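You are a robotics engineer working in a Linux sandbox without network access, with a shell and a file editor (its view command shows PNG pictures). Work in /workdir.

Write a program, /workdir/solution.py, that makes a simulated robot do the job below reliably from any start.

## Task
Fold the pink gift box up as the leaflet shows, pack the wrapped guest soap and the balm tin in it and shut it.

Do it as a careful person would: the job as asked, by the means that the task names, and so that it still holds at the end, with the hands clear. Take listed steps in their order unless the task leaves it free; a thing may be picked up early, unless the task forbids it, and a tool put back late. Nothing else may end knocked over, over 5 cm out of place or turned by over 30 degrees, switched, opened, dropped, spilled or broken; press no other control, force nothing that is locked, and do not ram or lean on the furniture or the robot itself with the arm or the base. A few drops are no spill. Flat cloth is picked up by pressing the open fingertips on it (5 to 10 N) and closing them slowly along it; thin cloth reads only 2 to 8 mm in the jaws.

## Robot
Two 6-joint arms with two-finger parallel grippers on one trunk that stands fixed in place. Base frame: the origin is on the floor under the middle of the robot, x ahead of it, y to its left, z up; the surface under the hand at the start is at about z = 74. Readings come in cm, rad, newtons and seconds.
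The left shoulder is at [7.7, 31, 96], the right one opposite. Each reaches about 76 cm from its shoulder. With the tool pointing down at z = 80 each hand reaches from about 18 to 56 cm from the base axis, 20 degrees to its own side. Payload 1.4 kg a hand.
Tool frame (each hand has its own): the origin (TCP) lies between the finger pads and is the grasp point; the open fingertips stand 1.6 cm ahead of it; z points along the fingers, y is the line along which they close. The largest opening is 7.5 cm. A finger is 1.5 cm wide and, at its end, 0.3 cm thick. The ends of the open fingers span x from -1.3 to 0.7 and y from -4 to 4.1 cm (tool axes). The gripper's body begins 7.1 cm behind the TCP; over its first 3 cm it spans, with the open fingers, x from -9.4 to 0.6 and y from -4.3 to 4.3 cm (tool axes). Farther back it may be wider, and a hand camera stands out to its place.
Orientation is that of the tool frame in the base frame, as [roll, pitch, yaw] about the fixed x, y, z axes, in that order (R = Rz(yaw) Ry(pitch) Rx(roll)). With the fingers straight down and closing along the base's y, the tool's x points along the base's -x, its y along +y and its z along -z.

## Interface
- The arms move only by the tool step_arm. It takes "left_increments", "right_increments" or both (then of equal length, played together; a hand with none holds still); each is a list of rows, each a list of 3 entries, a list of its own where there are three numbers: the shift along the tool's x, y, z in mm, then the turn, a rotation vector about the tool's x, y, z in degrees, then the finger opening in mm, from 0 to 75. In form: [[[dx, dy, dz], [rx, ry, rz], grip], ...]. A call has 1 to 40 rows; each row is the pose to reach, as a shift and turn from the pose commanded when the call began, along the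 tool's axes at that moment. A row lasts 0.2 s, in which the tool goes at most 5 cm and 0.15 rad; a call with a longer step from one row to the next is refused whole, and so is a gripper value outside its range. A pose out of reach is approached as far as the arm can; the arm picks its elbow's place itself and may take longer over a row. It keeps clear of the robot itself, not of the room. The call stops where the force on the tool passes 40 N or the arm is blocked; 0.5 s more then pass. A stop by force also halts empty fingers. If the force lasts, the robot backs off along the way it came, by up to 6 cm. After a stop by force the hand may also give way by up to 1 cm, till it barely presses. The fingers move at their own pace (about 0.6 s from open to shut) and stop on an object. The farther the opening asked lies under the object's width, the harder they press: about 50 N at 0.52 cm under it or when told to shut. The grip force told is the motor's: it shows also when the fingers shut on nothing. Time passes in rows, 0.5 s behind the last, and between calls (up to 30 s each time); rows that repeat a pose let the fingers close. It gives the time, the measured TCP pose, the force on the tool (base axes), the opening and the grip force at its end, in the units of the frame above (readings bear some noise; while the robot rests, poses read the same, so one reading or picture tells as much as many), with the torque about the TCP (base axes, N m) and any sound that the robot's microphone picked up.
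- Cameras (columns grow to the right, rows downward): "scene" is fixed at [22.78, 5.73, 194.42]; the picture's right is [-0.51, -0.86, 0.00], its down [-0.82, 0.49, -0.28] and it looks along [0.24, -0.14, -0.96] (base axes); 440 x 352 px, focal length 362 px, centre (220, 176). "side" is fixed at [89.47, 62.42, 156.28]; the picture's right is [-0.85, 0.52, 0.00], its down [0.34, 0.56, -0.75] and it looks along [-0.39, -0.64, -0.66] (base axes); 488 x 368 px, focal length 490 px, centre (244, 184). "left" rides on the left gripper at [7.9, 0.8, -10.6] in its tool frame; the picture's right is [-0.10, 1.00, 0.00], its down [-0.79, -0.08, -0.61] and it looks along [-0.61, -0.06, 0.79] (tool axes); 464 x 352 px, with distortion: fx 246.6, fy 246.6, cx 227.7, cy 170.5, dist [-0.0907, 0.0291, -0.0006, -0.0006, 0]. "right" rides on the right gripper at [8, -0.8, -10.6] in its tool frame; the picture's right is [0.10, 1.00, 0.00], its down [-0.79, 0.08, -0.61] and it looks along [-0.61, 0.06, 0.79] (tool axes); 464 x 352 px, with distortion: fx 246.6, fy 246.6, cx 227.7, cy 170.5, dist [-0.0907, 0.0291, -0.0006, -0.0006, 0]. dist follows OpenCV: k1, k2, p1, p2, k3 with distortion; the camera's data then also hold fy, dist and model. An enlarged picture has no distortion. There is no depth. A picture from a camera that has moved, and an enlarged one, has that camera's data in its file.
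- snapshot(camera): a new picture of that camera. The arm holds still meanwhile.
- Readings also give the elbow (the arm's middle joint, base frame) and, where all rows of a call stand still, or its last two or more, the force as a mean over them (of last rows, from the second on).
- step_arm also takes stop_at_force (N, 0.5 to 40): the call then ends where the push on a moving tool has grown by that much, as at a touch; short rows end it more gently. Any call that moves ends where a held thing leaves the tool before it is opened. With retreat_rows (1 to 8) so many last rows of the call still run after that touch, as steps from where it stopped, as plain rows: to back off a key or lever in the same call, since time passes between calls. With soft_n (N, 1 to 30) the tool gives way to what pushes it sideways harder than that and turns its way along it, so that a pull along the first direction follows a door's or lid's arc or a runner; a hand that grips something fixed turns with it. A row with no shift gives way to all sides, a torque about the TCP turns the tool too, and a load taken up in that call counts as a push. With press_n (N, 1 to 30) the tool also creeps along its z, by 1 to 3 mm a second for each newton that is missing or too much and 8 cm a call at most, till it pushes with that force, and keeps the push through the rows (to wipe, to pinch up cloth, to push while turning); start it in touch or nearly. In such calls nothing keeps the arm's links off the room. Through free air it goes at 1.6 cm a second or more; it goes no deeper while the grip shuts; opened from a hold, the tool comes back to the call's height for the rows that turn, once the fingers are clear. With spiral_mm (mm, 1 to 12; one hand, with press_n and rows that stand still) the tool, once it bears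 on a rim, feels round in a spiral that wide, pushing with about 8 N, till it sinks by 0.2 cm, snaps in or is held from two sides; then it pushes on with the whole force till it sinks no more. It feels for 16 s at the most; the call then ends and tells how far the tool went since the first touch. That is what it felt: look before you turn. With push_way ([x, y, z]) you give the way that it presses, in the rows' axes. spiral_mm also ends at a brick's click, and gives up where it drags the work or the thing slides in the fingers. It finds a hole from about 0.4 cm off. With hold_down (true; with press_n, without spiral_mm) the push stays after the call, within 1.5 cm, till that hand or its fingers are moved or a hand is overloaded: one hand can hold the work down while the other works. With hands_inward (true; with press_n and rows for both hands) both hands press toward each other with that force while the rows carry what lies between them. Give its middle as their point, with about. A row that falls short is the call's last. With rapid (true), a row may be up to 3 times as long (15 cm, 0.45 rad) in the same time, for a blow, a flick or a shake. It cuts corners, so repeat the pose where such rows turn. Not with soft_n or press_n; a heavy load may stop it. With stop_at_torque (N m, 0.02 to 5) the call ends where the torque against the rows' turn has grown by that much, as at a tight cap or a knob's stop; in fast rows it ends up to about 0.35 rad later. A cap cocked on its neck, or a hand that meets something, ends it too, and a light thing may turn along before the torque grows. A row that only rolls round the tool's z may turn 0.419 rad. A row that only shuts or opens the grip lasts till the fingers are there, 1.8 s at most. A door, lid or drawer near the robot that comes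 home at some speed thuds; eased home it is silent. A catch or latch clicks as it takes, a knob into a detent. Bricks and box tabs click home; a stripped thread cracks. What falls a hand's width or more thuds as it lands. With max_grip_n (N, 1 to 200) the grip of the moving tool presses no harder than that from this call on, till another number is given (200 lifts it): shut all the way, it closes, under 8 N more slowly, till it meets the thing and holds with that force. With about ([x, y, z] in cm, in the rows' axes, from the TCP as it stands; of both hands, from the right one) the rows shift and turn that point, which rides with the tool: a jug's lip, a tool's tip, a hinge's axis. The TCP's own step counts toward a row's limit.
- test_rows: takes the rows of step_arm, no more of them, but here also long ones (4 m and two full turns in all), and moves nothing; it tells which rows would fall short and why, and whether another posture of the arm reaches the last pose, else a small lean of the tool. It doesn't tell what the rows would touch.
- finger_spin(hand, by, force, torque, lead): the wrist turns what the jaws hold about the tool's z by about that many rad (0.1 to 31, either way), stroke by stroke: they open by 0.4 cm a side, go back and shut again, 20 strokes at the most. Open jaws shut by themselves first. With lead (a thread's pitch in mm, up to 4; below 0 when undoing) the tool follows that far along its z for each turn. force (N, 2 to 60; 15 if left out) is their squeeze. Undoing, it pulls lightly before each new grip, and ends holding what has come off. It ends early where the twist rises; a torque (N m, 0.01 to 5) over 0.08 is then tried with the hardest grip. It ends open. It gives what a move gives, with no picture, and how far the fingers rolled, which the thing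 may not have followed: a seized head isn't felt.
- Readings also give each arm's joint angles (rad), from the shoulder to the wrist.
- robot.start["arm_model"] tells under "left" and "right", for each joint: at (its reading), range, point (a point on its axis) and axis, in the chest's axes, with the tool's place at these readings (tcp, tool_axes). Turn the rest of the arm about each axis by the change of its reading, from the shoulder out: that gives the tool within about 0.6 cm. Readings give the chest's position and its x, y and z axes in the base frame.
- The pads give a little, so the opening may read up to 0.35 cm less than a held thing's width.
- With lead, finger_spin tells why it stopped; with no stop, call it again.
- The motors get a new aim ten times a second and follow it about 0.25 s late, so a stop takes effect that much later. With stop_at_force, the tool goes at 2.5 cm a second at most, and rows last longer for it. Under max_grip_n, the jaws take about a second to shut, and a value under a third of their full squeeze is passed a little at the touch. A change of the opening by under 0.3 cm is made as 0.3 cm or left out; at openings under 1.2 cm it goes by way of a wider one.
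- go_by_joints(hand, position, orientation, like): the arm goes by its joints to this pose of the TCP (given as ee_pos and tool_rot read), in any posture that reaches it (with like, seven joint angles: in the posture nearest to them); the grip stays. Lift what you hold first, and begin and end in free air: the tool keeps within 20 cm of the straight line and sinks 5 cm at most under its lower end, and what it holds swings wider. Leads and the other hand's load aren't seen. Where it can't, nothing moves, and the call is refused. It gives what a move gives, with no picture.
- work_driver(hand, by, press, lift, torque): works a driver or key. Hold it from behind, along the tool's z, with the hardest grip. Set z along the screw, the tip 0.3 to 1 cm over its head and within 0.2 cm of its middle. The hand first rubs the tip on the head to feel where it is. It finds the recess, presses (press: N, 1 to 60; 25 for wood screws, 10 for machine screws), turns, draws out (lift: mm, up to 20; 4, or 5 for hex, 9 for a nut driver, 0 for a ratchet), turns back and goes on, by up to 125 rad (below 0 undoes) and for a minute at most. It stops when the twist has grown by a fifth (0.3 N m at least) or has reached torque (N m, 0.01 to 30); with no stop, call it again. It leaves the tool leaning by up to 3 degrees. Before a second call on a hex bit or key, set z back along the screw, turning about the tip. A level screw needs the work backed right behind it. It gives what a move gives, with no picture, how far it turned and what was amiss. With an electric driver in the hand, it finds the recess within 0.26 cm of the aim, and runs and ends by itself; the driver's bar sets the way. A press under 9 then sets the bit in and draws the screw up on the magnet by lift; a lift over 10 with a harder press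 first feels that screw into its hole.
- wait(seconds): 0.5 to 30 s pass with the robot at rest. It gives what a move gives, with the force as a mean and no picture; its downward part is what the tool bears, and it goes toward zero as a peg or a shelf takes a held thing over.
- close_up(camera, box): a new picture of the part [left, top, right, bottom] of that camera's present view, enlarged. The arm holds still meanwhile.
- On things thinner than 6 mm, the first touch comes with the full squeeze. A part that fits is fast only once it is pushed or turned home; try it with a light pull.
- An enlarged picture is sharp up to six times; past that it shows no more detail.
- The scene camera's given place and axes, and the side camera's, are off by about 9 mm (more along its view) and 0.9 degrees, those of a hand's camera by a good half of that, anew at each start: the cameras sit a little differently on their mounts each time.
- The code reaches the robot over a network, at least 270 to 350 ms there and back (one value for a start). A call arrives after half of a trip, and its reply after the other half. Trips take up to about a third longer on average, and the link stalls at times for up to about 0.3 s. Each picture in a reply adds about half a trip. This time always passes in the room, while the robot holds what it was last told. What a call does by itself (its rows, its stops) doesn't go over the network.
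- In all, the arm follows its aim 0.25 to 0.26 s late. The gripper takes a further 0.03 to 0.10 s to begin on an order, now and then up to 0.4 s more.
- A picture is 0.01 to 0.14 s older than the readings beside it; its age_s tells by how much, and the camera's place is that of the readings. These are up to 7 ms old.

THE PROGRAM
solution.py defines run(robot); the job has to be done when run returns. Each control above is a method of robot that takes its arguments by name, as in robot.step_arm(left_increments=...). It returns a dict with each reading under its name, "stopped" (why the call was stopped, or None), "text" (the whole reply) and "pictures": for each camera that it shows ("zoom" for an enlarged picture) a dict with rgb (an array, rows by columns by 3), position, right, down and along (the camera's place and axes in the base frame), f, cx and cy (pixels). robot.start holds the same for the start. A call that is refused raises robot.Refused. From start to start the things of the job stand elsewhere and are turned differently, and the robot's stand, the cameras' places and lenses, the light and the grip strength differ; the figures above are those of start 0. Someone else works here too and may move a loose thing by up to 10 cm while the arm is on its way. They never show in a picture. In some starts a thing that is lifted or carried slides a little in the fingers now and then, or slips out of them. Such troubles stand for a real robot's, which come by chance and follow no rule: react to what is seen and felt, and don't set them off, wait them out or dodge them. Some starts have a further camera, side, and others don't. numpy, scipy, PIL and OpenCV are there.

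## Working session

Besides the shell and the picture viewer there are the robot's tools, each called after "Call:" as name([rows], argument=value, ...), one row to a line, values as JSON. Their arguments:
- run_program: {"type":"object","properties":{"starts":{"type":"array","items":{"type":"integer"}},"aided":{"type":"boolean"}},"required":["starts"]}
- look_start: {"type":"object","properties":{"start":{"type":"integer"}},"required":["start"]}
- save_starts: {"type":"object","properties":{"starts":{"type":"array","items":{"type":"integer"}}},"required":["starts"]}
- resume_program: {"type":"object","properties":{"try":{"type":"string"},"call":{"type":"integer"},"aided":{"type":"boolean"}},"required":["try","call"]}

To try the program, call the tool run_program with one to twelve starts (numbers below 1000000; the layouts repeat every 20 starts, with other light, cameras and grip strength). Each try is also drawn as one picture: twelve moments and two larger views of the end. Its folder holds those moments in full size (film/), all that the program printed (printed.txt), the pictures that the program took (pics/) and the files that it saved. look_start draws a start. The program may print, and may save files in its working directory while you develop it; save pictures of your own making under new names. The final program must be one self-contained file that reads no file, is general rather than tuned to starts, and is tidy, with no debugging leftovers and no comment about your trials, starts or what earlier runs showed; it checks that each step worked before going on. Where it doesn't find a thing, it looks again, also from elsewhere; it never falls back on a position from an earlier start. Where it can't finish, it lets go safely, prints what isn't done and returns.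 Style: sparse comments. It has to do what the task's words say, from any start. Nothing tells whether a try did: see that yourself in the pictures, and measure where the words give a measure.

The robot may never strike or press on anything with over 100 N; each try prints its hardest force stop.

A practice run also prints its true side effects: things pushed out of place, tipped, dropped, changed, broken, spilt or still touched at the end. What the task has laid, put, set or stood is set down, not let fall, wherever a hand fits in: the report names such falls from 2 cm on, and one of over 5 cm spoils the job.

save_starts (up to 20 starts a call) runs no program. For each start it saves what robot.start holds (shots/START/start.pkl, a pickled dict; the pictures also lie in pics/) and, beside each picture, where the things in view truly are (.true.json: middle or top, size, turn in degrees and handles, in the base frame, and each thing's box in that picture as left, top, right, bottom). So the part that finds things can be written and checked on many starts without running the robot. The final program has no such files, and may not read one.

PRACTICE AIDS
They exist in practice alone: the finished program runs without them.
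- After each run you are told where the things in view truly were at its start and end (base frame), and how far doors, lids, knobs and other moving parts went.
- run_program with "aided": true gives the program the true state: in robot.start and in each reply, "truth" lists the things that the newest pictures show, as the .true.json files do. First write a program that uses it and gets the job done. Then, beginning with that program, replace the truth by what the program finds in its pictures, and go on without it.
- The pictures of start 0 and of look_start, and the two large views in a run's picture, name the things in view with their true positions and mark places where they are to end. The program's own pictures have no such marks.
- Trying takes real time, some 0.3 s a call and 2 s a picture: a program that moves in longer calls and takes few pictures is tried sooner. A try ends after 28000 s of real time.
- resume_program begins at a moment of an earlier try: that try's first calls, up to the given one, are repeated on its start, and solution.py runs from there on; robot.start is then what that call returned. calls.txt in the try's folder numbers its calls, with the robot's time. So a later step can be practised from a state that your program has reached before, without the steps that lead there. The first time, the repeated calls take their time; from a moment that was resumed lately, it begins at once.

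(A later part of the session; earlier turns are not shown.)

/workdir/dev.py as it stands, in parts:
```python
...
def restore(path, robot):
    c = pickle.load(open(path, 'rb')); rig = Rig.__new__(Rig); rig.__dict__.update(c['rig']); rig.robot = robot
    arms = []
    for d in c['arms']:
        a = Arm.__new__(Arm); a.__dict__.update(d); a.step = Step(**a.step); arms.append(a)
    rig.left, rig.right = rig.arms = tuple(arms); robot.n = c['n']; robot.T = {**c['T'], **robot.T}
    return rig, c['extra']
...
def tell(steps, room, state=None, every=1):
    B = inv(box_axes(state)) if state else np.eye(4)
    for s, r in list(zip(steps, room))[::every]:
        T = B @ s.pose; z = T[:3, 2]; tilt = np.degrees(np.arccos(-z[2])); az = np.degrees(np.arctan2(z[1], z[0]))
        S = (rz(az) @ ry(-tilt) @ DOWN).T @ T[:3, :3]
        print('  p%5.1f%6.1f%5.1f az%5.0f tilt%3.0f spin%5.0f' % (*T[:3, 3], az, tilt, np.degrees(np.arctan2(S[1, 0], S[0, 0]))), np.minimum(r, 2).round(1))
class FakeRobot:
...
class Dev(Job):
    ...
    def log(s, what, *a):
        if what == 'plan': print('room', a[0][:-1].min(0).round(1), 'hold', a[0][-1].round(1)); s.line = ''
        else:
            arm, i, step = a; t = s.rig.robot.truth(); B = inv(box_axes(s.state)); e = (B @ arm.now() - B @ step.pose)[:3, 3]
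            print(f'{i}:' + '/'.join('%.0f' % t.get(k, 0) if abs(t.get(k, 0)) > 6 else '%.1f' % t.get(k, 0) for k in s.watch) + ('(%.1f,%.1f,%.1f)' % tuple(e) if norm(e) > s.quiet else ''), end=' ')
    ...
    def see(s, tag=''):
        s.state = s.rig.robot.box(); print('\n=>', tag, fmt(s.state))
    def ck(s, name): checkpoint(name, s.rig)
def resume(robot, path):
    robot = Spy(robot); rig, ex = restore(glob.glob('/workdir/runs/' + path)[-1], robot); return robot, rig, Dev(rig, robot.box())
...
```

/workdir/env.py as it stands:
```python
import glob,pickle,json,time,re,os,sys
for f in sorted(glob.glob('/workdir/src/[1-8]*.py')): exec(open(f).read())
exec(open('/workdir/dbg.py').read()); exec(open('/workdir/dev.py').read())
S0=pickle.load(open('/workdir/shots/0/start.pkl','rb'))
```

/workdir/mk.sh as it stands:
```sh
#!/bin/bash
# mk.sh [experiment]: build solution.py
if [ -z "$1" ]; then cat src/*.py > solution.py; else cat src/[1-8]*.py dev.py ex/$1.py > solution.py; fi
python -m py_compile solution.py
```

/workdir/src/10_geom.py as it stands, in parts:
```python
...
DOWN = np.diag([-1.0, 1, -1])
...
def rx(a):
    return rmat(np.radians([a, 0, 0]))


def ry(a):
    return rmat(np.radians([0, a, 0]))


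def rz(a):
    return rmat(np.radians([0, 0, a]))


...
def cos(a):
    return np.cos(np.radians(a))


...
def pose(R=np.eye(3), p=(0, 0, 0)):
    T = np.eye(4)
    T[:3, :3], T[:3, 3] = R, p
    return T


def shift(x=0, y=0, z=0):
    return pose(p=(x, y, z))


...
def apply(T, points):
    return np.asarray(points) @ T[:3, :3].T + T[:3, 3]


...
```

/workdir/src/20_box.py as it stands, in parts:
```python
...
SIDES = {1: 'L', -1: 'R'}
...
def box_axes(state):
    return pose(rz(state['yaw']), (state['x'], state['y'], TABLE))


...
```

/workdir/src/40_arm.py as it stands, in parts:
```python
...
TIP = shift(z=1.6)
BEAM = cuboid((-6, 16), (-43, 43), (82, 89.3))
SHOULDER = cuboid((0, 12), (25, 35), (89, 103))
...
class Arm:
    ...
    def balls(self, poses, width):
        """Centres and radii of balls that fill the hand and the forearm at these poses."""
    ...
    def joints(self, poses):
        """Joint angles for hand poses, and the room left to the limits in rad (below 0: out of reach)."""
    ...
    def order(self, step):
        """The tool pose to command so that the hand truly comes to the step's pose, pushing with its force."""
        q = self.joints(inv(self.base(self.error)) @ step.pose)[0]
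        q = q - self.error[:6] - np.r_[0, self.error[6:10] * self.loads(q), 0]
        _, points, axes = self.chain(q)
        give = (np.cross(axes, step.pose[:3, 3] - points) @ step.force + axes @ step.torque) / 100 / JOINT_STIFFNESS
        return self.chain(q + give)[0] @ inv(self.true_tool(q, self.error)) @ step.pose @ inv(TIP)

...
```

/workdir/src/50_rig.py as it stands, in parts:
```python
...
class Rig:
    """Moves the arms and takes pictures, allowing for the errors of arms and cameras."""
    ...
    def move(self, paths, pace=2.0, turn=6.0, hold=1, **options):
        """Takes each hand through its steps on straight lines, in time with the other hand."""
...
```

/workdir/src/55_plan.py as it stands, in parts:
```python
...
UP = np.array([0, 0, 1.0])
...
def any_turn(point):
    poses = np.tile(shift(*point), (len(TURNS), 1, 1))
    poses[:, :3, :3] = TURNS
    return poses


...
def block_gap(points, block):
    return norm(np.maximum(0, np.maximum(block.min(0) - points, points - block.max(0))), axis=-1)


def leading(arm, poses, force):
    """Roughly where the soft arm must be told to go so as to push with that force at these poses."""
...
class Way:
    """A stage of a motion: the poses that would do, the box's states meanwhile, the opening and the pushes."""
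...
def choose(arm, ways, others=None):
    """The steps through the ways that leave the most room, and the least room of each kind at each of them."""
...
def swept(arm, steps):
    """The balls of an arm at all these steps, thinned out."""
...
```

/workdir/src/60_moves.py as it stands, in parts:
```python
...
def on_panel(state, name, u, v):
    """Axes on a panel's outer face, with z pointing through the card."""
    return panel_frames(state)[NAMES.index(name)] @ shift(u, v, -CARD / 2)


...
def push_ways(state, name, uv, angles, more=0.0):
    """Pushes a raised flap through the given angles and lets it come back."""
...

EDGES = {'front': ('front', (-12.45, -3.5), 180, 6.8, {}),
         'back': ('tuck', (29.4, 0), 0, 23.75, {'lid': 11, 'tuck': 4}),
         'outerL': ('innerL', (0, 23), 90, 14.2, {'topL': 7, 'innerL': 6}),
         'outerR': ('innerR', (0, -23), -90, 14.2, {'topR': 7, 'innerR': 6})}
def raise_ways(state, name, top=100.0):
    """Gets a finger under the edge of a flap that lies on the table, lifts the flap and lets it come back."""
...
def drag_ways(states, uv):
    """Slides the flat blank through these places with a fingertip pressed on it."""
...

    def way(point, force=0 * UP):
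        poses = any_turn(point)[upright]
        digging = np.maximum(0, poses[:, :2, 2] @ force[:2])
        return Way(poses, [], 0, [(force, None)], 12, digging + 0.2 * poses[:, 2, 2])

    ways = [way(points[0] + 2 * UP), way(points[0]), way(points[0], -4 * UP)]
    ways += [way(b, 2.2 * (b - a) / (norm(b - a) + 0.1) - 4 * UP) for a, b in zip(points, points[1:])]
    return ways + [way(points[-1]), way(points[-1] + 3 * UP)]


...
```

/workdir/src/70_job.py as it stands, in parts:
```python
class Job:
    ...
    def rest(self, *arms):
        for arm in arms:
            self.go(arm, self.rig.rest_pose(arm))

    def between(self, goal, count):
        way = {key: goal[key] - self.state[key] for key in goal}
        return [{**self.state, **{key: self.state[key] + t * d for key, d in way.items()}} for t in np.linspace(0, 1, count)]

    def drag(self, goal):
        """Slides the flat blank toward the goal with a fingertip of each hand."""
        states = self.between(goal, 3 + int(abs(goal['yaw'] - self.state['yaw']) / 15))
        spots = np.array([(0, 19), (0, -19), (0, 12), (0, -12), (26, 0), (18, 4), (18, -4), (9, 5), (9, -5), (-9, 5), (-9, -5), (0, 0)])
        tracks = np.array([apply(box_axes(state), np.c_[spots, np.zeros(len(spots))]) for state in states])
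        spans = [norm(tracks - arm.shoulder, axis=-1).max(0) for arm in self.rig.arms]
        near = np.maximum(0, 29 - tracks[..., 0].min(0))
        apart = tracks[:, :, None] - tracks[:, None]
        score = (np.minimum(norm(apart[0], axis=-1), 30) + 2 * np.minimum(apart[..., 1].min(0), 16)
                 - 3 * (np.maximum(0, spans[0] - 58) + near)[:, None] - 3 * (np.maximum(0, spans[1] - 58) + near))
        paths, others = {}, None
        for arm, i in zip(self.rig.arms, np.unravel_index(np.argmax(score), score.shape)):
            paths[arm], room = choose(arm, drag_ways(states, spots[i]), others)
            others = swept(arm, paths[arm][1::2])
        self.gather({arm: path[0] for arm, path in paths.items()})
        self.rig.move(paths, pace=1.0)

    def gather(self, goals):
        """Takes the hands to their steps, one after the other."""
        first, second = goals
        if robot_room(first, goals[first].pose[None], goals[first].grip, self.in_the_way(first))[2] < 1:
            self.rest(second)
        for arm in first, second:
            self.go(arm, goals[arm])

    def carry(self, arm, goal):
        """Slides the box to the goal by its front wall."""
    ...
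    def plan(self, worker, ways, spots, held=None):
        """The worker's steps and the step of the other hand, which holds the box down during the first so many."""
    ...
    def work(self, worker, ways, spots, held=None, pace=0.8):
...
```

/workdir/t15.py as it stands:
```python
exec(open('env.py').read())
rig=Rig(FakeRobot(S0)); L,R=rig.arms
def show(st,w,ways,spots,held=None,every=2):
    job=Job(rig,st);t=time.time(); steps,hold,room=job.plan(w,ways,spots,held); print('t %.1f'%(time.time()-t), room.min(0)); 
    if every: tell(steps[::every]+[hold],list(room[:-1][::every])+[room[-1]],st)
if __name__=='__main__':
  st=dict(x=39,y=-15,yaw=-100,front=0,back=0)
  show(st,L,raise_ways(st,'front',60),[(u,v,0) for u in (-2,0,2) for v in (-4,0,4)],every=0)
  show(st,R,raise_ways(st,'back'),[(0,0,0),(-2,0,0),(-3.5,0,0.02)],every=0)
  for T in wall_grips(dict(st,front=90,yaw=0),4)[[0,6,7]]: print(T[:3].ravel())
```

Call:
resume_program(try="039_start4", call=59, aided=true)

```text
start 4: the program ran to its end; ended at 298 s after 54 calls; force stops 1, the hardest at 40 N; side effects: gift box is still touched; gift box front is still touched; picture: runs/040_start4/film.png
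truly, at the start (base frame, cm): pink gift box middle [32.2, -17.3, 74.1], turned -93.0 degrees; wrapped guest soap middle [43.8, 26.1, 75.4], turned -95.0 degrees; pink gift box inside top [32.6, -17.4, 74.3], turned -93.0 degrees; balm tin middle [43.0, 16.8, 75.3], turned -95.0 degrees; pink gift box back wall middle [41.2, -17.8, 74.1], turned to -0.0 degrees (shut 90.0, open 0.0); pink gift box left inner wall middle [33.1, 2.3, 74.1], turned to 0.0 degrees (shut 90.0, open 0.0); pink gift box left wall top middle [32.9, -1.4, 74.1], turned to 0.0 degrees (shut 90.0, open 0.0); pink gift box left back ear middle [41.6, -6.8, 74.1], turned to 0.0 degrees (shut 90.0, open 0.0); pink gift box left outer wall middle [32.7, -5.1, 74.1], turned to -0.0 degrees (shut 90.0, open 0.0); pink gift box front wall middle [23.1, -16.9, 74.1], turned to -0.0 degrees (shut 90.0, open 0.0); pink gift box right back ear middle [40.5, -28.8, 74.1], turned to 0.0 degrees (shut 90.0, open 0.0); pink gift box right outer wall middle [31.6, -29.6, 74.1], turned to -0.0 degrees (shut 90.0, open 0.0); pink gift box lid middle [50.1, -18.2, 74.1], turned to -0.0 degrees (shut 90.0, open 0.0); pink gift box left front ear middle [23.8, -5.9, 74.1], turned to -0.0 degrees (shut 90.0, open 0.0); pink gift box left lid wing middle [50.6, -8.0, 74.1], turned to 0.0 degrees (shut 90.0, open 0.0); bamboo tray middle [43.4, 22.0, 74.6], turned -95.0 degrees
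truly, at the end (base frame, cm): pink gift box middle [38.8, -12.4, 74.1], turned 168.0 degrees; wrapped guest soap middle [43.8, 26.1, 75.4], turned -95.0 degrees; pink gift box inside top [38.7, -12.8, 74.3], turned 168.0 degrees; balm tin middle [43.0, 16.8, 75.3], turned -95.0 degrees; pink gift box front wall middle [40.7, -3.6, 74.2], turned to 0.6 degrees (shut 90.0, open 0.0); pink gift box back wall middle [37.4, -18.6, 77.5], turned to 78.6 degrees (shut 90.0, open 0.0); pink gift box right front ear middle [30.0, -1.4, 74.2], turned to 0.3 degrees (shut 90.0, open 0.0); pink gift box right outer wall middle [26.8, -9.8, 74.2], turned to 0.1 degrees (shut 90.0, open 0.0); pink gift box right back ear middle [26.7, -16.2, 77.3], turned to -0.9 degrees (shut 90.0, open 0.0); pink gift box right wall top middle [23.2, -9.0, 74.2], turned to 0.0 degrees (shut 90.0, open 0.0); pink gift box lid middle [37.1, -20.0, 86.3], turned to 3.0 degrees (shut 90.0, open 0.0); pink gift box right lid wing middle [27.1, -17.8, 86.2], turned to 0.1 degrees (shut 90.0, open 0.0); pink gift box left front ear middle [51.5, -6.1, 74.2], turned to 0.4 degrees (shut 90.0, open 0.0); pink gift box right inner wall middle [19.6, -8.2, 74.2], turned to -0.1 degrees (shut 90.0, open 0.0); pink gift box left back ear middle [48.2, -21.0, 77.3], turned to -0.9 degrees (shut 90.0, open 0.0); pink gift box left outer wall middle [50.8, -15.1, 74.2], turned to 0.0 degrees (shut 90.0, open 0.0)
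truly, parts that move: pink gift box back wall turns from 90 (shut) to 0 (open) degrees: -0 at the start, -0 to 141.4 on the way, 78.6 at the end; pink gift box left inner wall turns from 90 (shut) to 0 (open) degrees: 0 at the start, 0 to 0.2 on the way, 0.2 at the end; pink gift box left wall top turns from 90 (shut) to 0 (open) degrees: 0 at the start, -0.1 to 0 on the way, -0.1 at the end; pink gift box left back ear turns from 90 (shut) to 0 (open) degrees: 0 at the start, -8.6 to 0.1 on the way, -0.9 at the end; pink gift box left outer wall turns from 90 (shut) to 0 (open) degrees: -0 at the start, -0 to 0.1 on the way, 0 at the end; pink gift box front wall turns from 90 (shut) to 0 (open) degrees: -0 at the start, -0 to 0.6 on the way, 0.6 at the end; pink gift box right back ear turns from 90 (shut) to 0 (open) degrees: 0 at the start, -8.6 to 0.1 on the way, -0.9 at the end; pink gift box right outer wall turns from 90 (shut) to 0 (open) degrees: -0 at the start, -0 to 0.2 on the way, 0.1 at the end
room [1.  0.6 2.  0.5] hold [2.1 3.9 1.6 2.5]
1:0.0/-0.0 2:0.0/-0.0 3:0.0/-0.0 4:0.0/-0.0 5:0.1/0.1 6:0.2/0.3 7:0.2/0.3 8:-0.0/0.3 9:0.0/0.3 10:0.0/0.3 11:0.0/0.3 12:0.0/0.3 13:0.0/0.3 14:0.2/0.3 15:0.3/0.4 16:1.1/1.3 17:5.2/6 18:19/14 19:35/16 20:57/15 21:78/14 22:99/13 23:73/7 24:44/3.8 25:44/3.8 
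=>  x=38.8 y=-15.5 yaw=-99.8 back=44 lid=4 tuck=1
## checkpoint b1 call 88 t=226
room [1.2 2.2 2.  0.9] hold [3.  3.4 2.  1.4]
1:44 2:67 3:87(-0.9,-0.3,0.5) 4:103 5:117(-0.0,0.0,-1.1) 6:131(0.3,0.0,-1.1) 7:138(0.3,0.0,-1.1) 8:141(0.5,-0.0,-1.2) 9:95(-0.1,-0.4,-1.3) 10:79 11:79 12:79 
=>  x=39.2 y=-11.9 yaw=-102.3 back=79 back earL=-1 back earR=-1 lid=3
## checkpoint b2 call 105 t=270
room [1.8 3.4 2.  1. ] hold [2.6 1.2 0.1 0.4]
1:0.2 2:0.2 3:0.2  [112]>> left hand OOR: row 2 (row 2: the arm would meet the other arm; short by 0.9 cm and 0.017 rad)
 [113]>> right hand OOR: row 1 (row 1: the arm would meet the robot's body; short by 1.6 cm and 0.0 rad)

=>  x=39.3 y=-11.9 yaw=-101.8 back=79 back earL=-1 back earR=-1 lid=3
## checkpoint f1 call 113 t=298
```

```bash
cd /workdir && cat > t17.py <<'EOF'
exec(open('env.py').read())
from multiprocessing import Pool
rig=Rig(FakeRobot(S0)); L,R=rig.arms
def one(a):
    w,st,kind=a; w=rig.arms[w]; job=Job(rig,st)
    ways,spots,held=kind(st)
    _,_,room=job.plan(w,ways,spots,held)
    return min(room[:-1,:2].min(),2),min(room[-1].min(),2)
def scan(w,kind,xs,ys,yaws,**folds):
    jobs=[(w,dict(folds,x=x,y=y,yaw=yaw),kind) for x in xs for yaw in yaws for y in ys]
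    with Pool(2) as p: res=iter(p.map(one,jobs))
    print('LR'[w],kind.__name__,'ys',ys); print('     '+''.join(('%'+str(2+6*len(ys))+'s')%('yaw %d'%a) for a in yaws))
    for x in xs:
        print('x=%d '%x+''.join(' |'+''.join('%3d/%-2d'%tuple(10*v for v in next(res)) for y in ys) for yaw in yaws))
def fr(st): return raise_ways(st,'front')[::2],[(0,-4,0),(0,4,0),(-2,0,0)],None
if __name__=='__main__':
    scan(0,fr,(40,46),(-10,-17,-24),(-20,-40,-60,-80),back=80)
    scan(1,fr,(44,50),(-6,-14,-22),(30,15,0,-15),back=80)
EOF
OMP_NUM_THREADS=1 python t17.py
```

```text
L fr ys (-10, -17, -24)
                  yaw -20             yaw -40             yaw -60             yaw -80
x=40  |-10/0 -15/-3-13/0  | -5/0  -4/0  -4/0  |  4/-1  4/-1 -3/0  | 18/0  13/2   4/2 
x=46  | -1/-4 -6/1 -22/0  |  9/0   4/0 -17/0  | 20/0   8/0 -15/1  | 14/0  -3/0  -7/3 
R fr ys (-6, -14, -22)
                   yaw 30              yaw 15               yaw 0             yaw -15
x=44  |  3/5   7/5   9/5  | -5/7  -8/7  -6/4  | -4/3  -6/3  -9/3  |  0/3   0/3  -1/0 
x=50  | 17/5  17/5  20/3  |  6/7   6/4   9/4  |  7/3   4/3   0/1  | 16/3  12/0   7/-1
```

```bash
cd /workdir && cat > t18.py <<'EOF'
exec(open('t17.py').read().split("if __name__")[0])
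EDGES['front']=('front',(-12.45,6),180,6.8,{})
def fr(st): return raise_ways(st,'front')[::2],[(0,-6.5,0),(2.5,-6.5,0),(-2,-6.5,0)],None
scan(0,fr,(38,44),(-10,-17),(-40,-60,-80,-100),back=80)
def fp(st):
    w=push_ways(dict(st,front=45),'front',(-10.9,6),(60,80,100,115,130,140,148),12)
    return w[:-6],[(0,-6.5,0),(2.5,-6.5,0)],None
scan(0,fp,(38,44),(-10,-17),(-40,-60,-80,-100),back=80)
EOF
OMP_NUM_THREADS=1 python t18.py
```

```text
L fr ys (-10, -17)
            yaw -40       yaw -60       yaw -80      yaw -100
x=38  |  4/9   6/9  | 20/6  16/8  | 14/7  -2/7  | -5/7 -22/7 
x=44  | 19/9  14/9  | 14/9   7/9  | -5/9  -7/9  |-24/9 -25/9 
L fp ys (-10, -17)
            yaw -40       yaw -60       yaw -80      yaw -100
x=38  | 13/11 14/13 | 19/12 20/12 | 20/10 20/10 | 15/9  20/9 
x=44  | 13/13 14/14 | 20/12 13/12 | 20/10 20/10 | 15/13 20/13
```

```bash
cd /workdir && python - <<'EOF'
s=open('src/60_moves.py').read()
s=s.replace("(-12.45, -3.5), 180","(-12.45, 5.5), 180")
s=s.replace('''    def way(point, force=0 * UP):
        poses = any_turn(point)[upright]
        digging = np.maximum(0, poses[:, :2, 2] @ force[:2])
        return Way(poses, [], 0, [(force, None)], 12, digging + 0.2 * poses[:, 2, 2])

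    ways = [way(points[0] + 2 * UP), way(points[0]), way(points[0], -4 * UP)]
    ways += [way(b, 2.2 * (b - a) / (norm(b - a) + 0.1) - 4 * UP) for a, b in zip(points, points[1:])]
    return ways + [way(points[-1]), way(points[-1] + 3 * UP)]
''','''    def way(i, rise=0.0, force=0 * UP):
        poses = any_turn(points[i] + rise * UP)[upright]
        digging = np.maximum(0, poses[:, :2, 2] @ force[:2])
        return Way(poses, [states[i]], 0, [(force, None)], 12, digging + 0.2 * poses[:, 2, 2])

    ways = [way(0, 2), way(0), way(0, 0, -4 * UP)]
    ways += [way(i, 0, 2.2 * d / (norm(d) + 0.1) - 4 * UP) for i, d in enumerate(np.diff(points, axis=0), 1)]
    return ways + [way(-1), way(-1, 3)]
''')
s+='''

def roll_ways(state, k):
    """Rolls a raised side over its ears: one finger turns the inner wall down, the other backs the outer wall."""
    outer, top, inner = (name + SIDES[k] for name in ('outer', 'top', 'inner'))
    B = box_axes(state) @ pose(rz(90 * k))
    level, crease = B[:3, :3], apply(B, (8.82, 0, 0))

    def way(wall, fold, tilts, load=1.0, off=0.0, rise=0.0):
        folds = {**state, outer: wall, top: min(90, 0.8 * fold), inner: fold - min(90, 0.8 * fold)}
        T = on_panel(folds, inner, -0.8, k * np.interp(fold, (0, 90), (19.6, 20.6)))
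        point, force = apply(T, (0, 0, -off)) + rise * UP, load * T[:3, 2]
        gap = 9.0 - apply(inv(B), point)[0]
        grip = float(np.clip(gap / cos(tilts[0]), 0, 7.2)) if fold > 30 else 7.2
        grip = 0 if fold == 180 and load else grip + off
        backing = max(0, 26 + np.cross(point - crease, force) @ level[:, 1]) / 6.5 * (fold > 60 and load > 0)
        poses = [pose(level @ ry(tilt) @ rx(lean) @ rz(90 * flip) @ DOWN, point) @ shift(y=-flip * max(grip, 1) / 2)
                 for flip in (-1, 1) for lean in k * np.arange(-40, 1, 8) for tilt in tilts]
        return Way(poses, [folds if fold < 30 else {**state, outer: 85, top: 180, inner: 0}], grip,
                   [(force, point), (-backing * level[:, 0], crease + 6.5 * UP)], 25)

    now = state[outer]
    ways = [way(now, 0, (62,), 0, 1.8), way(now, 0, (62,), 0), way((now + 90) / 2, 3, (62,), 1), way(90, 10, (62,), 2.5)]
    ways += [way(90, fold, (tilt,), 4.2) for fold, tilt in
             ((45, 55), (70, 40), (95, 25), (115, 12), (135, 4), (150, 0), (165, 0), (180, 0))]
    return ways + [way(90, 180, (0,), 0, 0.8), way(90, 180, (0,), 0, 0.8, 6.5)]
'''
open('src/60_moves.py','w').write(s)
s=open('src/70_job.py').read()
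s=s.replace('''        tracks = np.array(''','''        if self.state.get('back', 0) > 5:
            spots = np.r_[spots[spots[:, 0] <= 0], [(-9, 11), (-9, -11)]]
        tracks = np.array(''')
open('src/70_job.py','w').write(s)
EOF
cat > t19.py <<'EOF'
exec(open('t15.py').read().split("if __name__")[0])
st=dict(x=38,y=-21,yaw=0,front=80,back=80)
EA=(25,50,75,100,125,150)
for k,w in ((1,L),(-1,R)):
    S=SIDES[k]; sp=[(u,-k*v,0) for u in (-2,0) for v in (2,5)]
    for nm,u in (('front ear',-7.65),('back ear',7.65)):
        print(nm+S,end=' '); show(st,w,push_ways(st,nm+S,(u,12.5*k),EA),sp,every=0); st[nm+S]=88
for k,w in ((1,L),(-1,R)):
    S=SIDES[k]; sp=[(u,-k*v,0) for u in (-2,0) for v in (2,5)]
    print('raise',end=' '); show(st,w,raise_ways(st,'outer'+S,80),sp,every=0); st['outer'+S]=35
    ws=roll_ways(st,k); print([round(x.grip,1) for x in ws]); show(st,w,ws,sp,every=1 if k==1 else 0); st.update({n+S:90 for n in ('outer','top','inner')})
EOF
python t19.py
cat > ex/e20.py <<'EOF'
def run(robot):
    robot,rig,job=resume(robot,'040_start4/ck_b2.pkl'); L,R=rig.arms; job.quiet=1.0
    goal=dict(x=40,y=-13,yaw=-62)
    for _ in range(2):
        if max(abs(goal[k]-job.state[k])/w for k,w in (('x',2),('y',2),('yaw',7)))<1: break
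        job.drag(goal); job.see()
    job.watch=('front',)
    job.work(L,raise_ways(job.state,'front'),[(u,-6.5,0) for u in (-2,0,2.5)]); job.see(); job.ck('f1')
    if job.state['front']<30: return
    w=push_ways(job.state,'front',(-10.9,4),(60,80,100,115,130,140,148),14)
    job.work(L,w,[(u,-6,0) for u in (1,2.5)],len(w)-6); job.see(); job.ck('f2')
    job.rest(R); job.carry(L,dict(x=38,y=-21,yaw=0)); job.see(); job.ck('B')
EOF
./mk.sh e20
```

```text
front earL t 4.2 [2.47 0.85 1.32 1.26]
back earL t 3.9 [1.33 2.91 1.55 0.66]
front earR t 2.9 [2.09 1.13 2.   1.02]
back earR t 2.7 [1.88 2.74 2.   0.82]
raise t 2.2 [2.27 2.52 2.   0.63]
[9.0, 7.2, 7.2, 7.2, 5.5, 5.9, 5.7, 4.9, 4.0, 3.1, 2.1, 0, 2.6, 2.6]
t 2.2 [  0.25   0.77   1.35 -11.47]
  p -0.8  20.9  0.8 az  -63 tilt 65 spin  -78 [  1.3   1.9   2.  -11.5]
  p -0.8  19.4  3.0 az  -46 tilt 69 spin  -71 [ 0.2  0.8  2.  -0.8]
  p -0.8  15.5  6.6 az  -55 tilt 67 spin  -74 [1.7 1.4 2.  1.7]
  p -0.8  10.0  7.8 az  -55 tilt 67 spin  -74 [2.  1.3 2.  2. ]
  p -0.8   7.4  8.0 az  -53 tilt 61 spin  -70 [2.  1.3 2.  2. ]
  p -0.8   6.7  7.0 az  -55 tilt 46 spin  -64 [2.  1.7 2.  2. ]
  p -0.8   6.4  5.7 az  -56 tilt 29 spin  -59 [2.  2.  2.  1.8]
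  p -0.8   6.6  4.8 az  -36 tilt 20 spin  -38 [1.7 2.  2.  0.6]
  p -0.8   7.0  3.9 az   -6 tilt 32 spin   -8 [ 2.   1.3  2.  -0.1]
  p -0.8   7.4  3.3 az   -0 tilt 24 spin   -0 [ 1.1  1.7  2.  -0.6]
  p -0.8   7.9  2.9 az   -0 tilt 24 spin   -0 [ 1.2  1.7  2.  -0.5]
  p -0.8   8.5  2.7 az   -0 tilt 16 spin   -0 [ 0.6  2.   2.  -0.5]
  p -0.8   8.5  2.7 az   -0 tilt 24 spin   -0 [1.5 1.7 2.  0.8]
  p -0.8   8.5  9.2 az   -0 tilt 32 spin   -0 [1.7 1.4 2.  2. ]
  p -2.0  -5.0  0.3 az    0 tilt 12 spin   18 [2.  2.  1.4 1.2]
raise t 1.0 [0.94 1.46 2.   0.46]
[9.0, 7.2, 7.2, 7.2, 5.5, 5.9, 5.7, 4.9, 4.0, 3.1, 2.1, 0, 2.6, 2.6]
t 1.0 [  1.36   1.29   1.35 -12.03]
```

```bash
cd /workdir && python - <<'EOF'
s=open('src/60_moves.py').read()
s=s.replace('''        gap = 9.0 - apply(inv(B), point)[0]
        grip = float(np.clip(gap / cos(tilts[0]), 0, 7.2)) if fold > 30 else 7.2
        grip = 0 if fold == 180 and load else grip + off
''','''        grip = min(7.0, (9.0 - apply(inv(B), point)[0]) / cos(tilts[0])) if fold > 30 else np.interp(wall, (45, 90), (1, 6.5))
        grip = 0 if fold == 180 and load else grip + off * (fold > 30)
''')
s=s.replace("[folds if fold < 30 else {**state, outer: 85, top: 180, inner: 0}]","[folds if fold < 30 else {**state, outer: 0}]")
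open('src/60_moves.py','w').write(s)
EOF
./mk.sh e20
```

```text
(no output)
```

Call:
resume_program(try="040_start4", call=105, aided=true)

```text
start 4: the program crashed; ended at 288 s after 3 calls; force stops 0; side effects: none; picture: runs/041_start4/film.png
truly, at the start (base frame, cm): pink gift box middle [32.2, -17.3, 74.1], turned -93.0 degrees; wrapped guest soap middle [43.8, 26.1, 75.4], turned -95.0 degrees; pink gift box inside top [32.6, -17.4, 74.3], turned -93.0 degrees; balm tin middle [43.0, 16.8, 75.3], turned -95.0 degrees; pink gift box back wall middle [41.2, -17.8, 74.1], turned to -0.0 degrees (shut 90.0, open 0.0); pink gift box left inner wall middle [33.1, 2.3, 74.1], turned to 0.0 degrees (shut 90.0, open 0.0); pink gift box left wall top middle [32.9, -1.4, 74.1], turned to 0.0 degrees (shut 90.0, open 0.0); pink gift box left back ear middle [41.6, -6.8, 74.1], turned to 0.0 degrees (shut 90.0, open 0.0); pink gift box left outer wall middle [32.7, -5.1, 74.1], turned to -0.0 degrees (shut 90.0, open 0.0); pink gift box front wall middle [23.1, -16.9, 74.1], turned to -0.0 degrees (shut 90.0, open 0.0); pink gift box right back ear middle [40.5, -28.8, 74.1], turned to 0.0 degrees (shut 90.0, open 0.0); pink gift box right outer wall middle [31.6, -29.6, 74.1], turned to -0.0 degrees (shut 90.0, open 0.0); pink gift box lid middle [50.1, -18.2, 74.1], turned to -0.0 degrees (shut 90.0, open 0.0); pink gift box left front ear middle [23.8, -5.9, 74.1], turned to -0.0 degrees (shut 90.0, open 0.0); pink gift box left lid wing middle [50.6, -8.0, 74.1], turned to 0.0 degrees (shut 90.0, open 0.0); bamboo tray middle [43.4, 22.0, 74.6], turned -95.0 degrees
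truly, at the end (base frame, cm): pink gift box middle [38.7, -12.4, 74.1], turned 167.0 degrees; wrapped guest soap middle [43.8, 26.1, 75.4], turned -95.0 degrees; pink gift box inside top [38.6, -12.8, 74.3], turned 167.0 degrees; balm tin middle [43.0, 16.8, 75.3], turned -95.0 degrees; pink gift box front wall middle [40.7, -3.7, 74.2], turned to 0.2 degrees (shut 90.0, open 0.0); pink gift box lid middle [37.0, -19.9, 86.3], turned to 3.0 degrees (shut 90.0, open 0.0); pink gift box left front ear middle [51.4, -6.2, 74.2], turned to 0.4 degrees (shut 90.0, open 0.0); pink gift box back wall middle [37.3, -18.6, 77.5], turned to 79.2 degrees (shut 90.0, open 0.0); pink gift box left lid wing middle [47.0, -22.2, 86.3], turned to 0.2 degrees (shut 90.0, open 0.0); pink gift box right lid wing middle [27.0, -17.6, 86.3], turned to 0.1 degrees (shut 90.0, open 0.0); pink gift box left outer wall middle [50.7, -15.2, 74.2], turned to 0.0 degrees (shut 90.0, open 0.0); pink gift box tuck flap middle [36.7, -21.0, 94.7], turned to -0.1 degrees (shut 90.0, open 0.0); pink gift box left back ear middle [48.0, -21.0, 77.3], turned to -0.9 degrees (shut 90.0, open 0.0); pink gift box right back ear middle [26.6, -16.1, 77.3], turned to -0.9 degrees (shut 90.0, open 0.0); pink gift box left wall top middle [54.3, -16.0, 74.2], turned to -0.1 degrees (shut 90.0, open 0.0); pink gift box right front ear middle [30.0, -1.3, 74.2], turned to 0.3 degrees (shut 90.0, open 0.0)
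truly, parts that move: pink gift box back wall turns from 90 (shut) to 0 (open) degrees: -0 at the start, -0 to 141.4 on the way, 79.2 at the end; pink gift box left inner wall turns from 90 (shut) to 0 (open) degrees: 0 at the start, 0 to 0.1 on the way, 0.1 at the end; pink gift box left wall top turns from 90 (shut) to 0 (open) degrees: 0 at the start, -0.1 to 0 on the way, -0.1 at the end; pink gift box left back ear turns from 90 (shut) to 0 (open) degrees: 0 at the start, -8.6 to 0.1 on the way, -0.9 at the end; pink gift box left outer wall turns from 90 (shut) to 0 (open) degrees: -0 at the start, -0 to 0.1 on the way, 0 at the end; pink gift box front wall turns from 90 (shut) to 0 (open) degrees: -0 at the start, -0 to 0.2 on the way, 0.2 at the end; pink gift box right back ear turns from 90 (shut) to 0 (open) degrees: 0 at the start, -8.6 to 0.1 on the way, -0.9 at the end; pink gift box right outer wall turns from 90 (shut) to 0 (open) degrees: -0 at the start, -0 to 0.2 on the way, 0 at the end
 [108]>> right hand OOR: row 8 (row 8: the arm would meet the other arm; short by 1.2 cm and 0.0 rad)
Traceback (most recent call last):
  File "solution.py", line 1288, in run
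    job.drag(goal); job.see()
    ~~~~~~~~^^^^^^
  File "solution.py", line 1135, in drag
    self.gather({arm: path[0] for arm, path in paths.items()})
    ~~~~~~~~~~~^^^^^^^^^^^^^^^^^^^^^^^^^^^^^^^^^^^^^^^^^^^^^^^
  File "solution.py", line 1144, in gather
    self.go(arm, goals[arm])
    ~~~~~~~^^^^^^^^^^^^^^^^^
  File "solution.py", line 1109, in go
    raise Trouble('the %s arm could not get where it was sent' % arm.name)
<run_path>.Trouble: the right arm could not get where it was sent
```

```bash
cd /workdir && python - <<'EOF'
s=open('src/70_job.py').read()
a=s.index("    def drag(self")
b=s.index("    def gather(")
s=s[:a]+'''    def drag(self, goal):
        """Slides the blank toward the goal with a fingertip of each hand."""
        states = self.between(goal, 3 + int(abs(goal['yaw'] - self.state['yaw']) / 15))
        spots = np.array([(0, 19), (0, -19), (0, 12), (0, -12), (0, 0), (-9, 11), (-9, -11), (-9, 0),
                          (9, 11), (9, -11), (9, 0), (18, 4), (18, -4), (26, 0)])
        spots = spots[spots[:, 0] <= (0 if self.state.get('back', 0) > 5 else 30)]
        tracks = np.array([apply(box_axes(state), np.c_[spots, np.zeros(len(spots))]) for state in states])
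        awkward = [np.maximum(0, norm(tracks - arm.shoulder, axis=-1).max(0) - 60) + np.maximum(0, 27 - tracks[..., 0].min(0))
                   for arm in self.rig.arms]
        apart = tracks[:, :, None] - tracks[:, None]
        score = (2 * np.minimum(norm(apart[0], axis=-1), 26) + np.minimum(apart[..., 1].min(0), 16)
                 - 3 * (awkward[0][:, None] + awkward[1]))
        best = (-np.inf, None)
        for pair in np.argsort(-score, axis=None)[:4]:
            paths, others, least = {}, None, np.inf
            for arm, i in zip(self.rig.arms, np.unravel_index(pair, score.shape)):
                paths[arm], room = choose(arm, drag_ways(states, spots[i]), others)
                others, least = swept(arm, paths[arm][::2]), min(least, room.min())
            best = max(best, (least, paths), key=lambda option: option[0])
            self.log('drag', spots[list(np.unravel_index(pair, score.shape))], least)
            if least > 0.7:
                break
        self.gather({arm: path[0] for arm, path in best[1].items()})
        self.rig.move(best[1], pace=1.0)

'''+s[b:]
open('src/70_job.py','w').write(s)
s=open('dev.py').read()
s=s.replace("        if what == 'plan':","        if what == 'drag': print('drag', a[0].ravel(), '%.1f' % a[1])\n        elif what == 'plan':")
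open('dev.py','w').write(s)
EOF
cat > t16.py <<'EOF'
exec(open('t15.py').read().split("if __name__")[0])
class J(Dev):
    def gather(s,g): pass
rig.move=lambda *a,**k:0
for st,goal in ((dict(x=39.2,y=-11.9,yaw=-102,back=79),dict(x=40,y=-13,yaw=-62)),(dict(x=24,y=1,yaw=36),dict(x=36,y=-20,yaw=0)),(dict(x=41,y=-29,yaw=-36),dict(x=38,y=-24,yaw=-75))):
    t=time.time(); J(rig,st).drag(goal); print(time.time()-t)
EOF
python t16.py
```

```text
drag [ -9  11   0 -12] 0.6
drag [ -9 -11   0  12] -0.1
drag [ -9 -11   0  19] -0.2
drag [-9  0  0 19] 0.0
3.028937816619873
drag [  9  11   0 -19] 0.3
drag [  9  11   0 -12] 0.6
drag [  9  11   9 -11] -1.2
drag [  9  11  -9 -11] 0.9
4.921366214752197
drag [-9 11 18  4] 1.0
0.6146233081817627
```

```bash
cd /workdir && ./mk.sh e20
```

```text
(no output)
```

Call:
resume_program(try="040_start4", call=105, aided=true)

```text
start 4: the program ran to its end; ended at 332 s after 12 calls; force stops 0; side effects: none; picture: runs/042_start4/film.png
truly, at the start (base frame, cm): pink gift box middle [32.2, -17.3, 74.1], turned -93.0 degrees; wrapped guest soap middle [43.8, 26.1, 75.4], turned -95.0 degrees; pink gift box inside top [32.6, -17.4, 74.3], turned -93.0 degrees; balm tin middle [43.0, 16.8, 75.3], turned -95.0 degrees; pink gift box back wall middle [41.2, -17.8, 74.1], turned to -0.0 degrees (shut 90.0, open 0.0); pink gift box left inner wall middle [33.1, 2.3, 74.1], turned to 0.0 degrees (shut 90.0, open 0.0); pink gift box left wall top middle [32.9, -1.4, 74.1], turned to 0.0 degrees (shut 90.0, open 0.0); pink gift box left back ear middle [41.6, -6.8, 74.1], turned to 0.0 degrees (shut 90.0, open 0.0); pink gift box left outer wall middle [32.7, -5.1, 74.1], turned to -0.0 degrees (shut 90.0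, open 0.0); pink gift box front wall middle [23.1, -16.9, 74.1], turned to -0.0 degrees (shut 90.0, open 0.0); pink gift box right back ear middle [40.5, -28.8, 74.1], turned to 0.0 degrees (shut 90.0, open 0.0); pink gift box right outer wall middle [31.6, -29.6, 74.1], turned to -0.0 degrees (shut 90.0, open 0.0); pink gift box lid middle [50.1, -18.2, 74.1], turned to -0.0 degrees (shut 90.0, open 0.0); pink gift box left front ear middle [23.8, -5.9, 74.1], turned to -0.0 degrees (shut 90.0, open 0.0); pink gift box left lid wing middle [50.6, -8.0, 74.1], turned to 0.0 degrees (shut 90.0, open 0.0); bamboo tray middle [43.4, 22.0, 74.6], turned -95.0 degrees
truly, at the end (base frame, cm): pink gift box middle [38.9, -13.6, 74.1], turned -157.0 degrees; wrapped guest soap middle [43.8, 26.1, 75.4], turned -95.0 degrees; pink gift box inside top [39.0, -14.0, 74.3], turned -157.0 degrees; balm tin middle [43.0, 16.8, 75.3], turned -95.0 degrees; pink gift box right outer wall middle [27.6, -18.4, 74.2], turned to 0.0 degrees (shut 90.0, open 0.0); pink gift box right front ear middle [25.3, -9.7, 74.2], turned to 0.3 degrees (shut 90.0, open 0.0); pink gift box right wall top middle [24.2, -19.8, 74.2], turned to 0.2 degrees (shut 90.0, open 0.0); pink gift box right back ear middle [31.4, -24.1, 77.2], turned to -0.9 degrees (shut 90.0, open 0.0); pink gift box front wall middle [35.4, -5.3, 74.2], turned to 0.0 degrees (shut 90.0, open 0.0); pink gift box left front ear middle [45.6, -1.1, 74.2], turned to 0.1 degrees (shut 90.0, open 0.0); pink gift box right inner wall middle [20.8, -21.3, 74.2], turned to -0.0 degrees (shut 90.0, open 0.0); pink gift box back wall middle [41.5, -19.8, 77.4], turned to 71.8 degrees (shut 90.0, open 0.0); pink gift box right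 lid wing middle [33.1, -26.1, 85.9], turned to 0.1 degrees (shut 90.0, open 0.0); pink gift box lid middle [42.5, -22.1, 85.9], turned to 2.9 degrees (shut 90.0, open 0.0); pink gift box left outer wall middle [50.2, -8.9, 74.2], turned to 0.0 degrees (shut 90.0, open 0.0); pink gift box left wall top middle [53.6, -7.4, 74.2], turned to -0.1 degrees (shut 90.0, open 0.0)
truly, parts that move: pink gift box back wall turns from 90 (shut) to 0 (open) degrees: -0 at the start, -0 to 79.2 on the way, 71.8 at the end; pink gift box left inner wall turns from 90 (shut) to 0 (open) degrees: 0 at the start, 0 to 0.1 on the way, 0.1 at the end; pink gift box left wall top turns from 90 (shut) to 0 (open) degrees: 0 at the start, -0.1 to 0 on the way, -0.1 at the end; pink gift box left back ear turns from 90 (shut) to 0 (open) degrees: 0 at the start, -0.9 to 0 on the way, -0.9 at the end; pink gift box left outer wall turns from 90 (shut) to 0 (open) degrees: -0 at the start, -0 to -0 on the way, 0 at the end; pink gift box front wall turns from 90 (shut) to 0 (open) degrees: -0 at the start, -0 to 0.2 on the way, 0 at the end; pink gift box right back ear turns from 90 (shut) to 0 (open) degrees: 0 at the start, -0.9 to 0 on the way, -0.9 at the end; pink gift box right outer wall turns from 90 (shut) to 0 (open) degrees: -0 at the start, -0 to -0 on the way, 0 at the end
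drag [ -9  11   0 -12] 0.6
drag [ -9 -11   0  12] -0.1
drag [ -9 -11   0  19] -0.6
drag [-9  0  0 19] -0.2

=>  x=40.1 y=-13.0 yaw=-72.0 back=73 back earL=-1 back earR=-1 lid=3
drag [ -9  11   0 -12] 1.5

=>  x=40.1 y=-13.1 yaw=-66.4 back=72 back earL=-1 back earR=-1 lid=3
room [1.5 3.4 2.  1. ] hold [1.3 1.1 1.5 1. ]
 [115]>> right hand OOR: row 8 (row 8: the arm would meet the robot's body; short by 0.5 cm and 0.017 rad)
 [116]>> right hand OOR: row 1 (row 1: the arm would meet the robot's body; short by 1.4 cm and 0.052 rad)

=>  x=39.4 y=-13.1 yaw=-66.6 back=72 back earL=-1 back earR=-1 lid=3
## checkpoint f1 call 117 t=332
```

```bash
cd /workdir && cat > t20.py <<'EOF'
exec(open('env.py').read())
class Rb: pass
rb=Rb(); rb.T={}; rb.n=0
rig,_=restore('runs/042_start4/ck_f1.pkl',rb); L,R=rig.arms
st=dict(x=40.1,y=-13.1,yaw=-66.4,back=72,lid=3); job=Job(rig,st)
steps,hold,room=job.plan(L,raise_ways(st,'front'),[(u,-6.5,0) for u in (-2,0,2.5)])
tell([hold],room[-1:],st)
for T in (hold.pose, leading(R,hold.pose[None],hold.force)[0], R.order(hold)@TIP):
    c,r=R.balls(T[None],0); c=c[0]; m=np.c_[c[:,0],abs(c[:,1]),c[:,2]]
    g=np.minimum(block_gap(m,BEAM),block_gap(m,SHOULDER))-r; i=np.argmin(g); print(T[:3,3],T[:3,2],T[:3,0],g[i],c[i],r[i],i,len(r),np.degrees(R.joints(T)[0]))
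EOF
python t20.py; grep -n "robot's body" -r runs/010*/printed.txt | head -3; head -c 1500 runs/010*/printed.txt
```

```text
  p  0.0  -6.5  0.3 az   66 tilt 36 spin   54 [1.3 1.1 1.5 1. ]
[ 34.14 -15.7   74.3 ] [ 0.59  0.   -0.81] [-0.48  0.81 -0.35] 4.011272633068856 [ 19.42 -22.62 106.42] 4.5 63 67 [ 28.82  19.5  156.91 -28.89 106.46  78.  ]
[ 31.66 -16.73  69.63] [ 0.46 -0.05 -0.88] [-0.52  0.79 -0.32] 3.868419898298791 [ 22.97 -20.67  93.93] 4.5 61 67 [ 28.82  30.09 154.22 -27.62 105.57  78.49]
[ 25.49 -20.69  69.65] [ 0.3  -0.15 -0.94] [-0.62  0.72 -0.31] 0.4903685183897952 [ 16.22 -12.5   79.22] 2.3 58 67 [ 27.84  23.67 158.61 -13.71 105.73  74.06]
```

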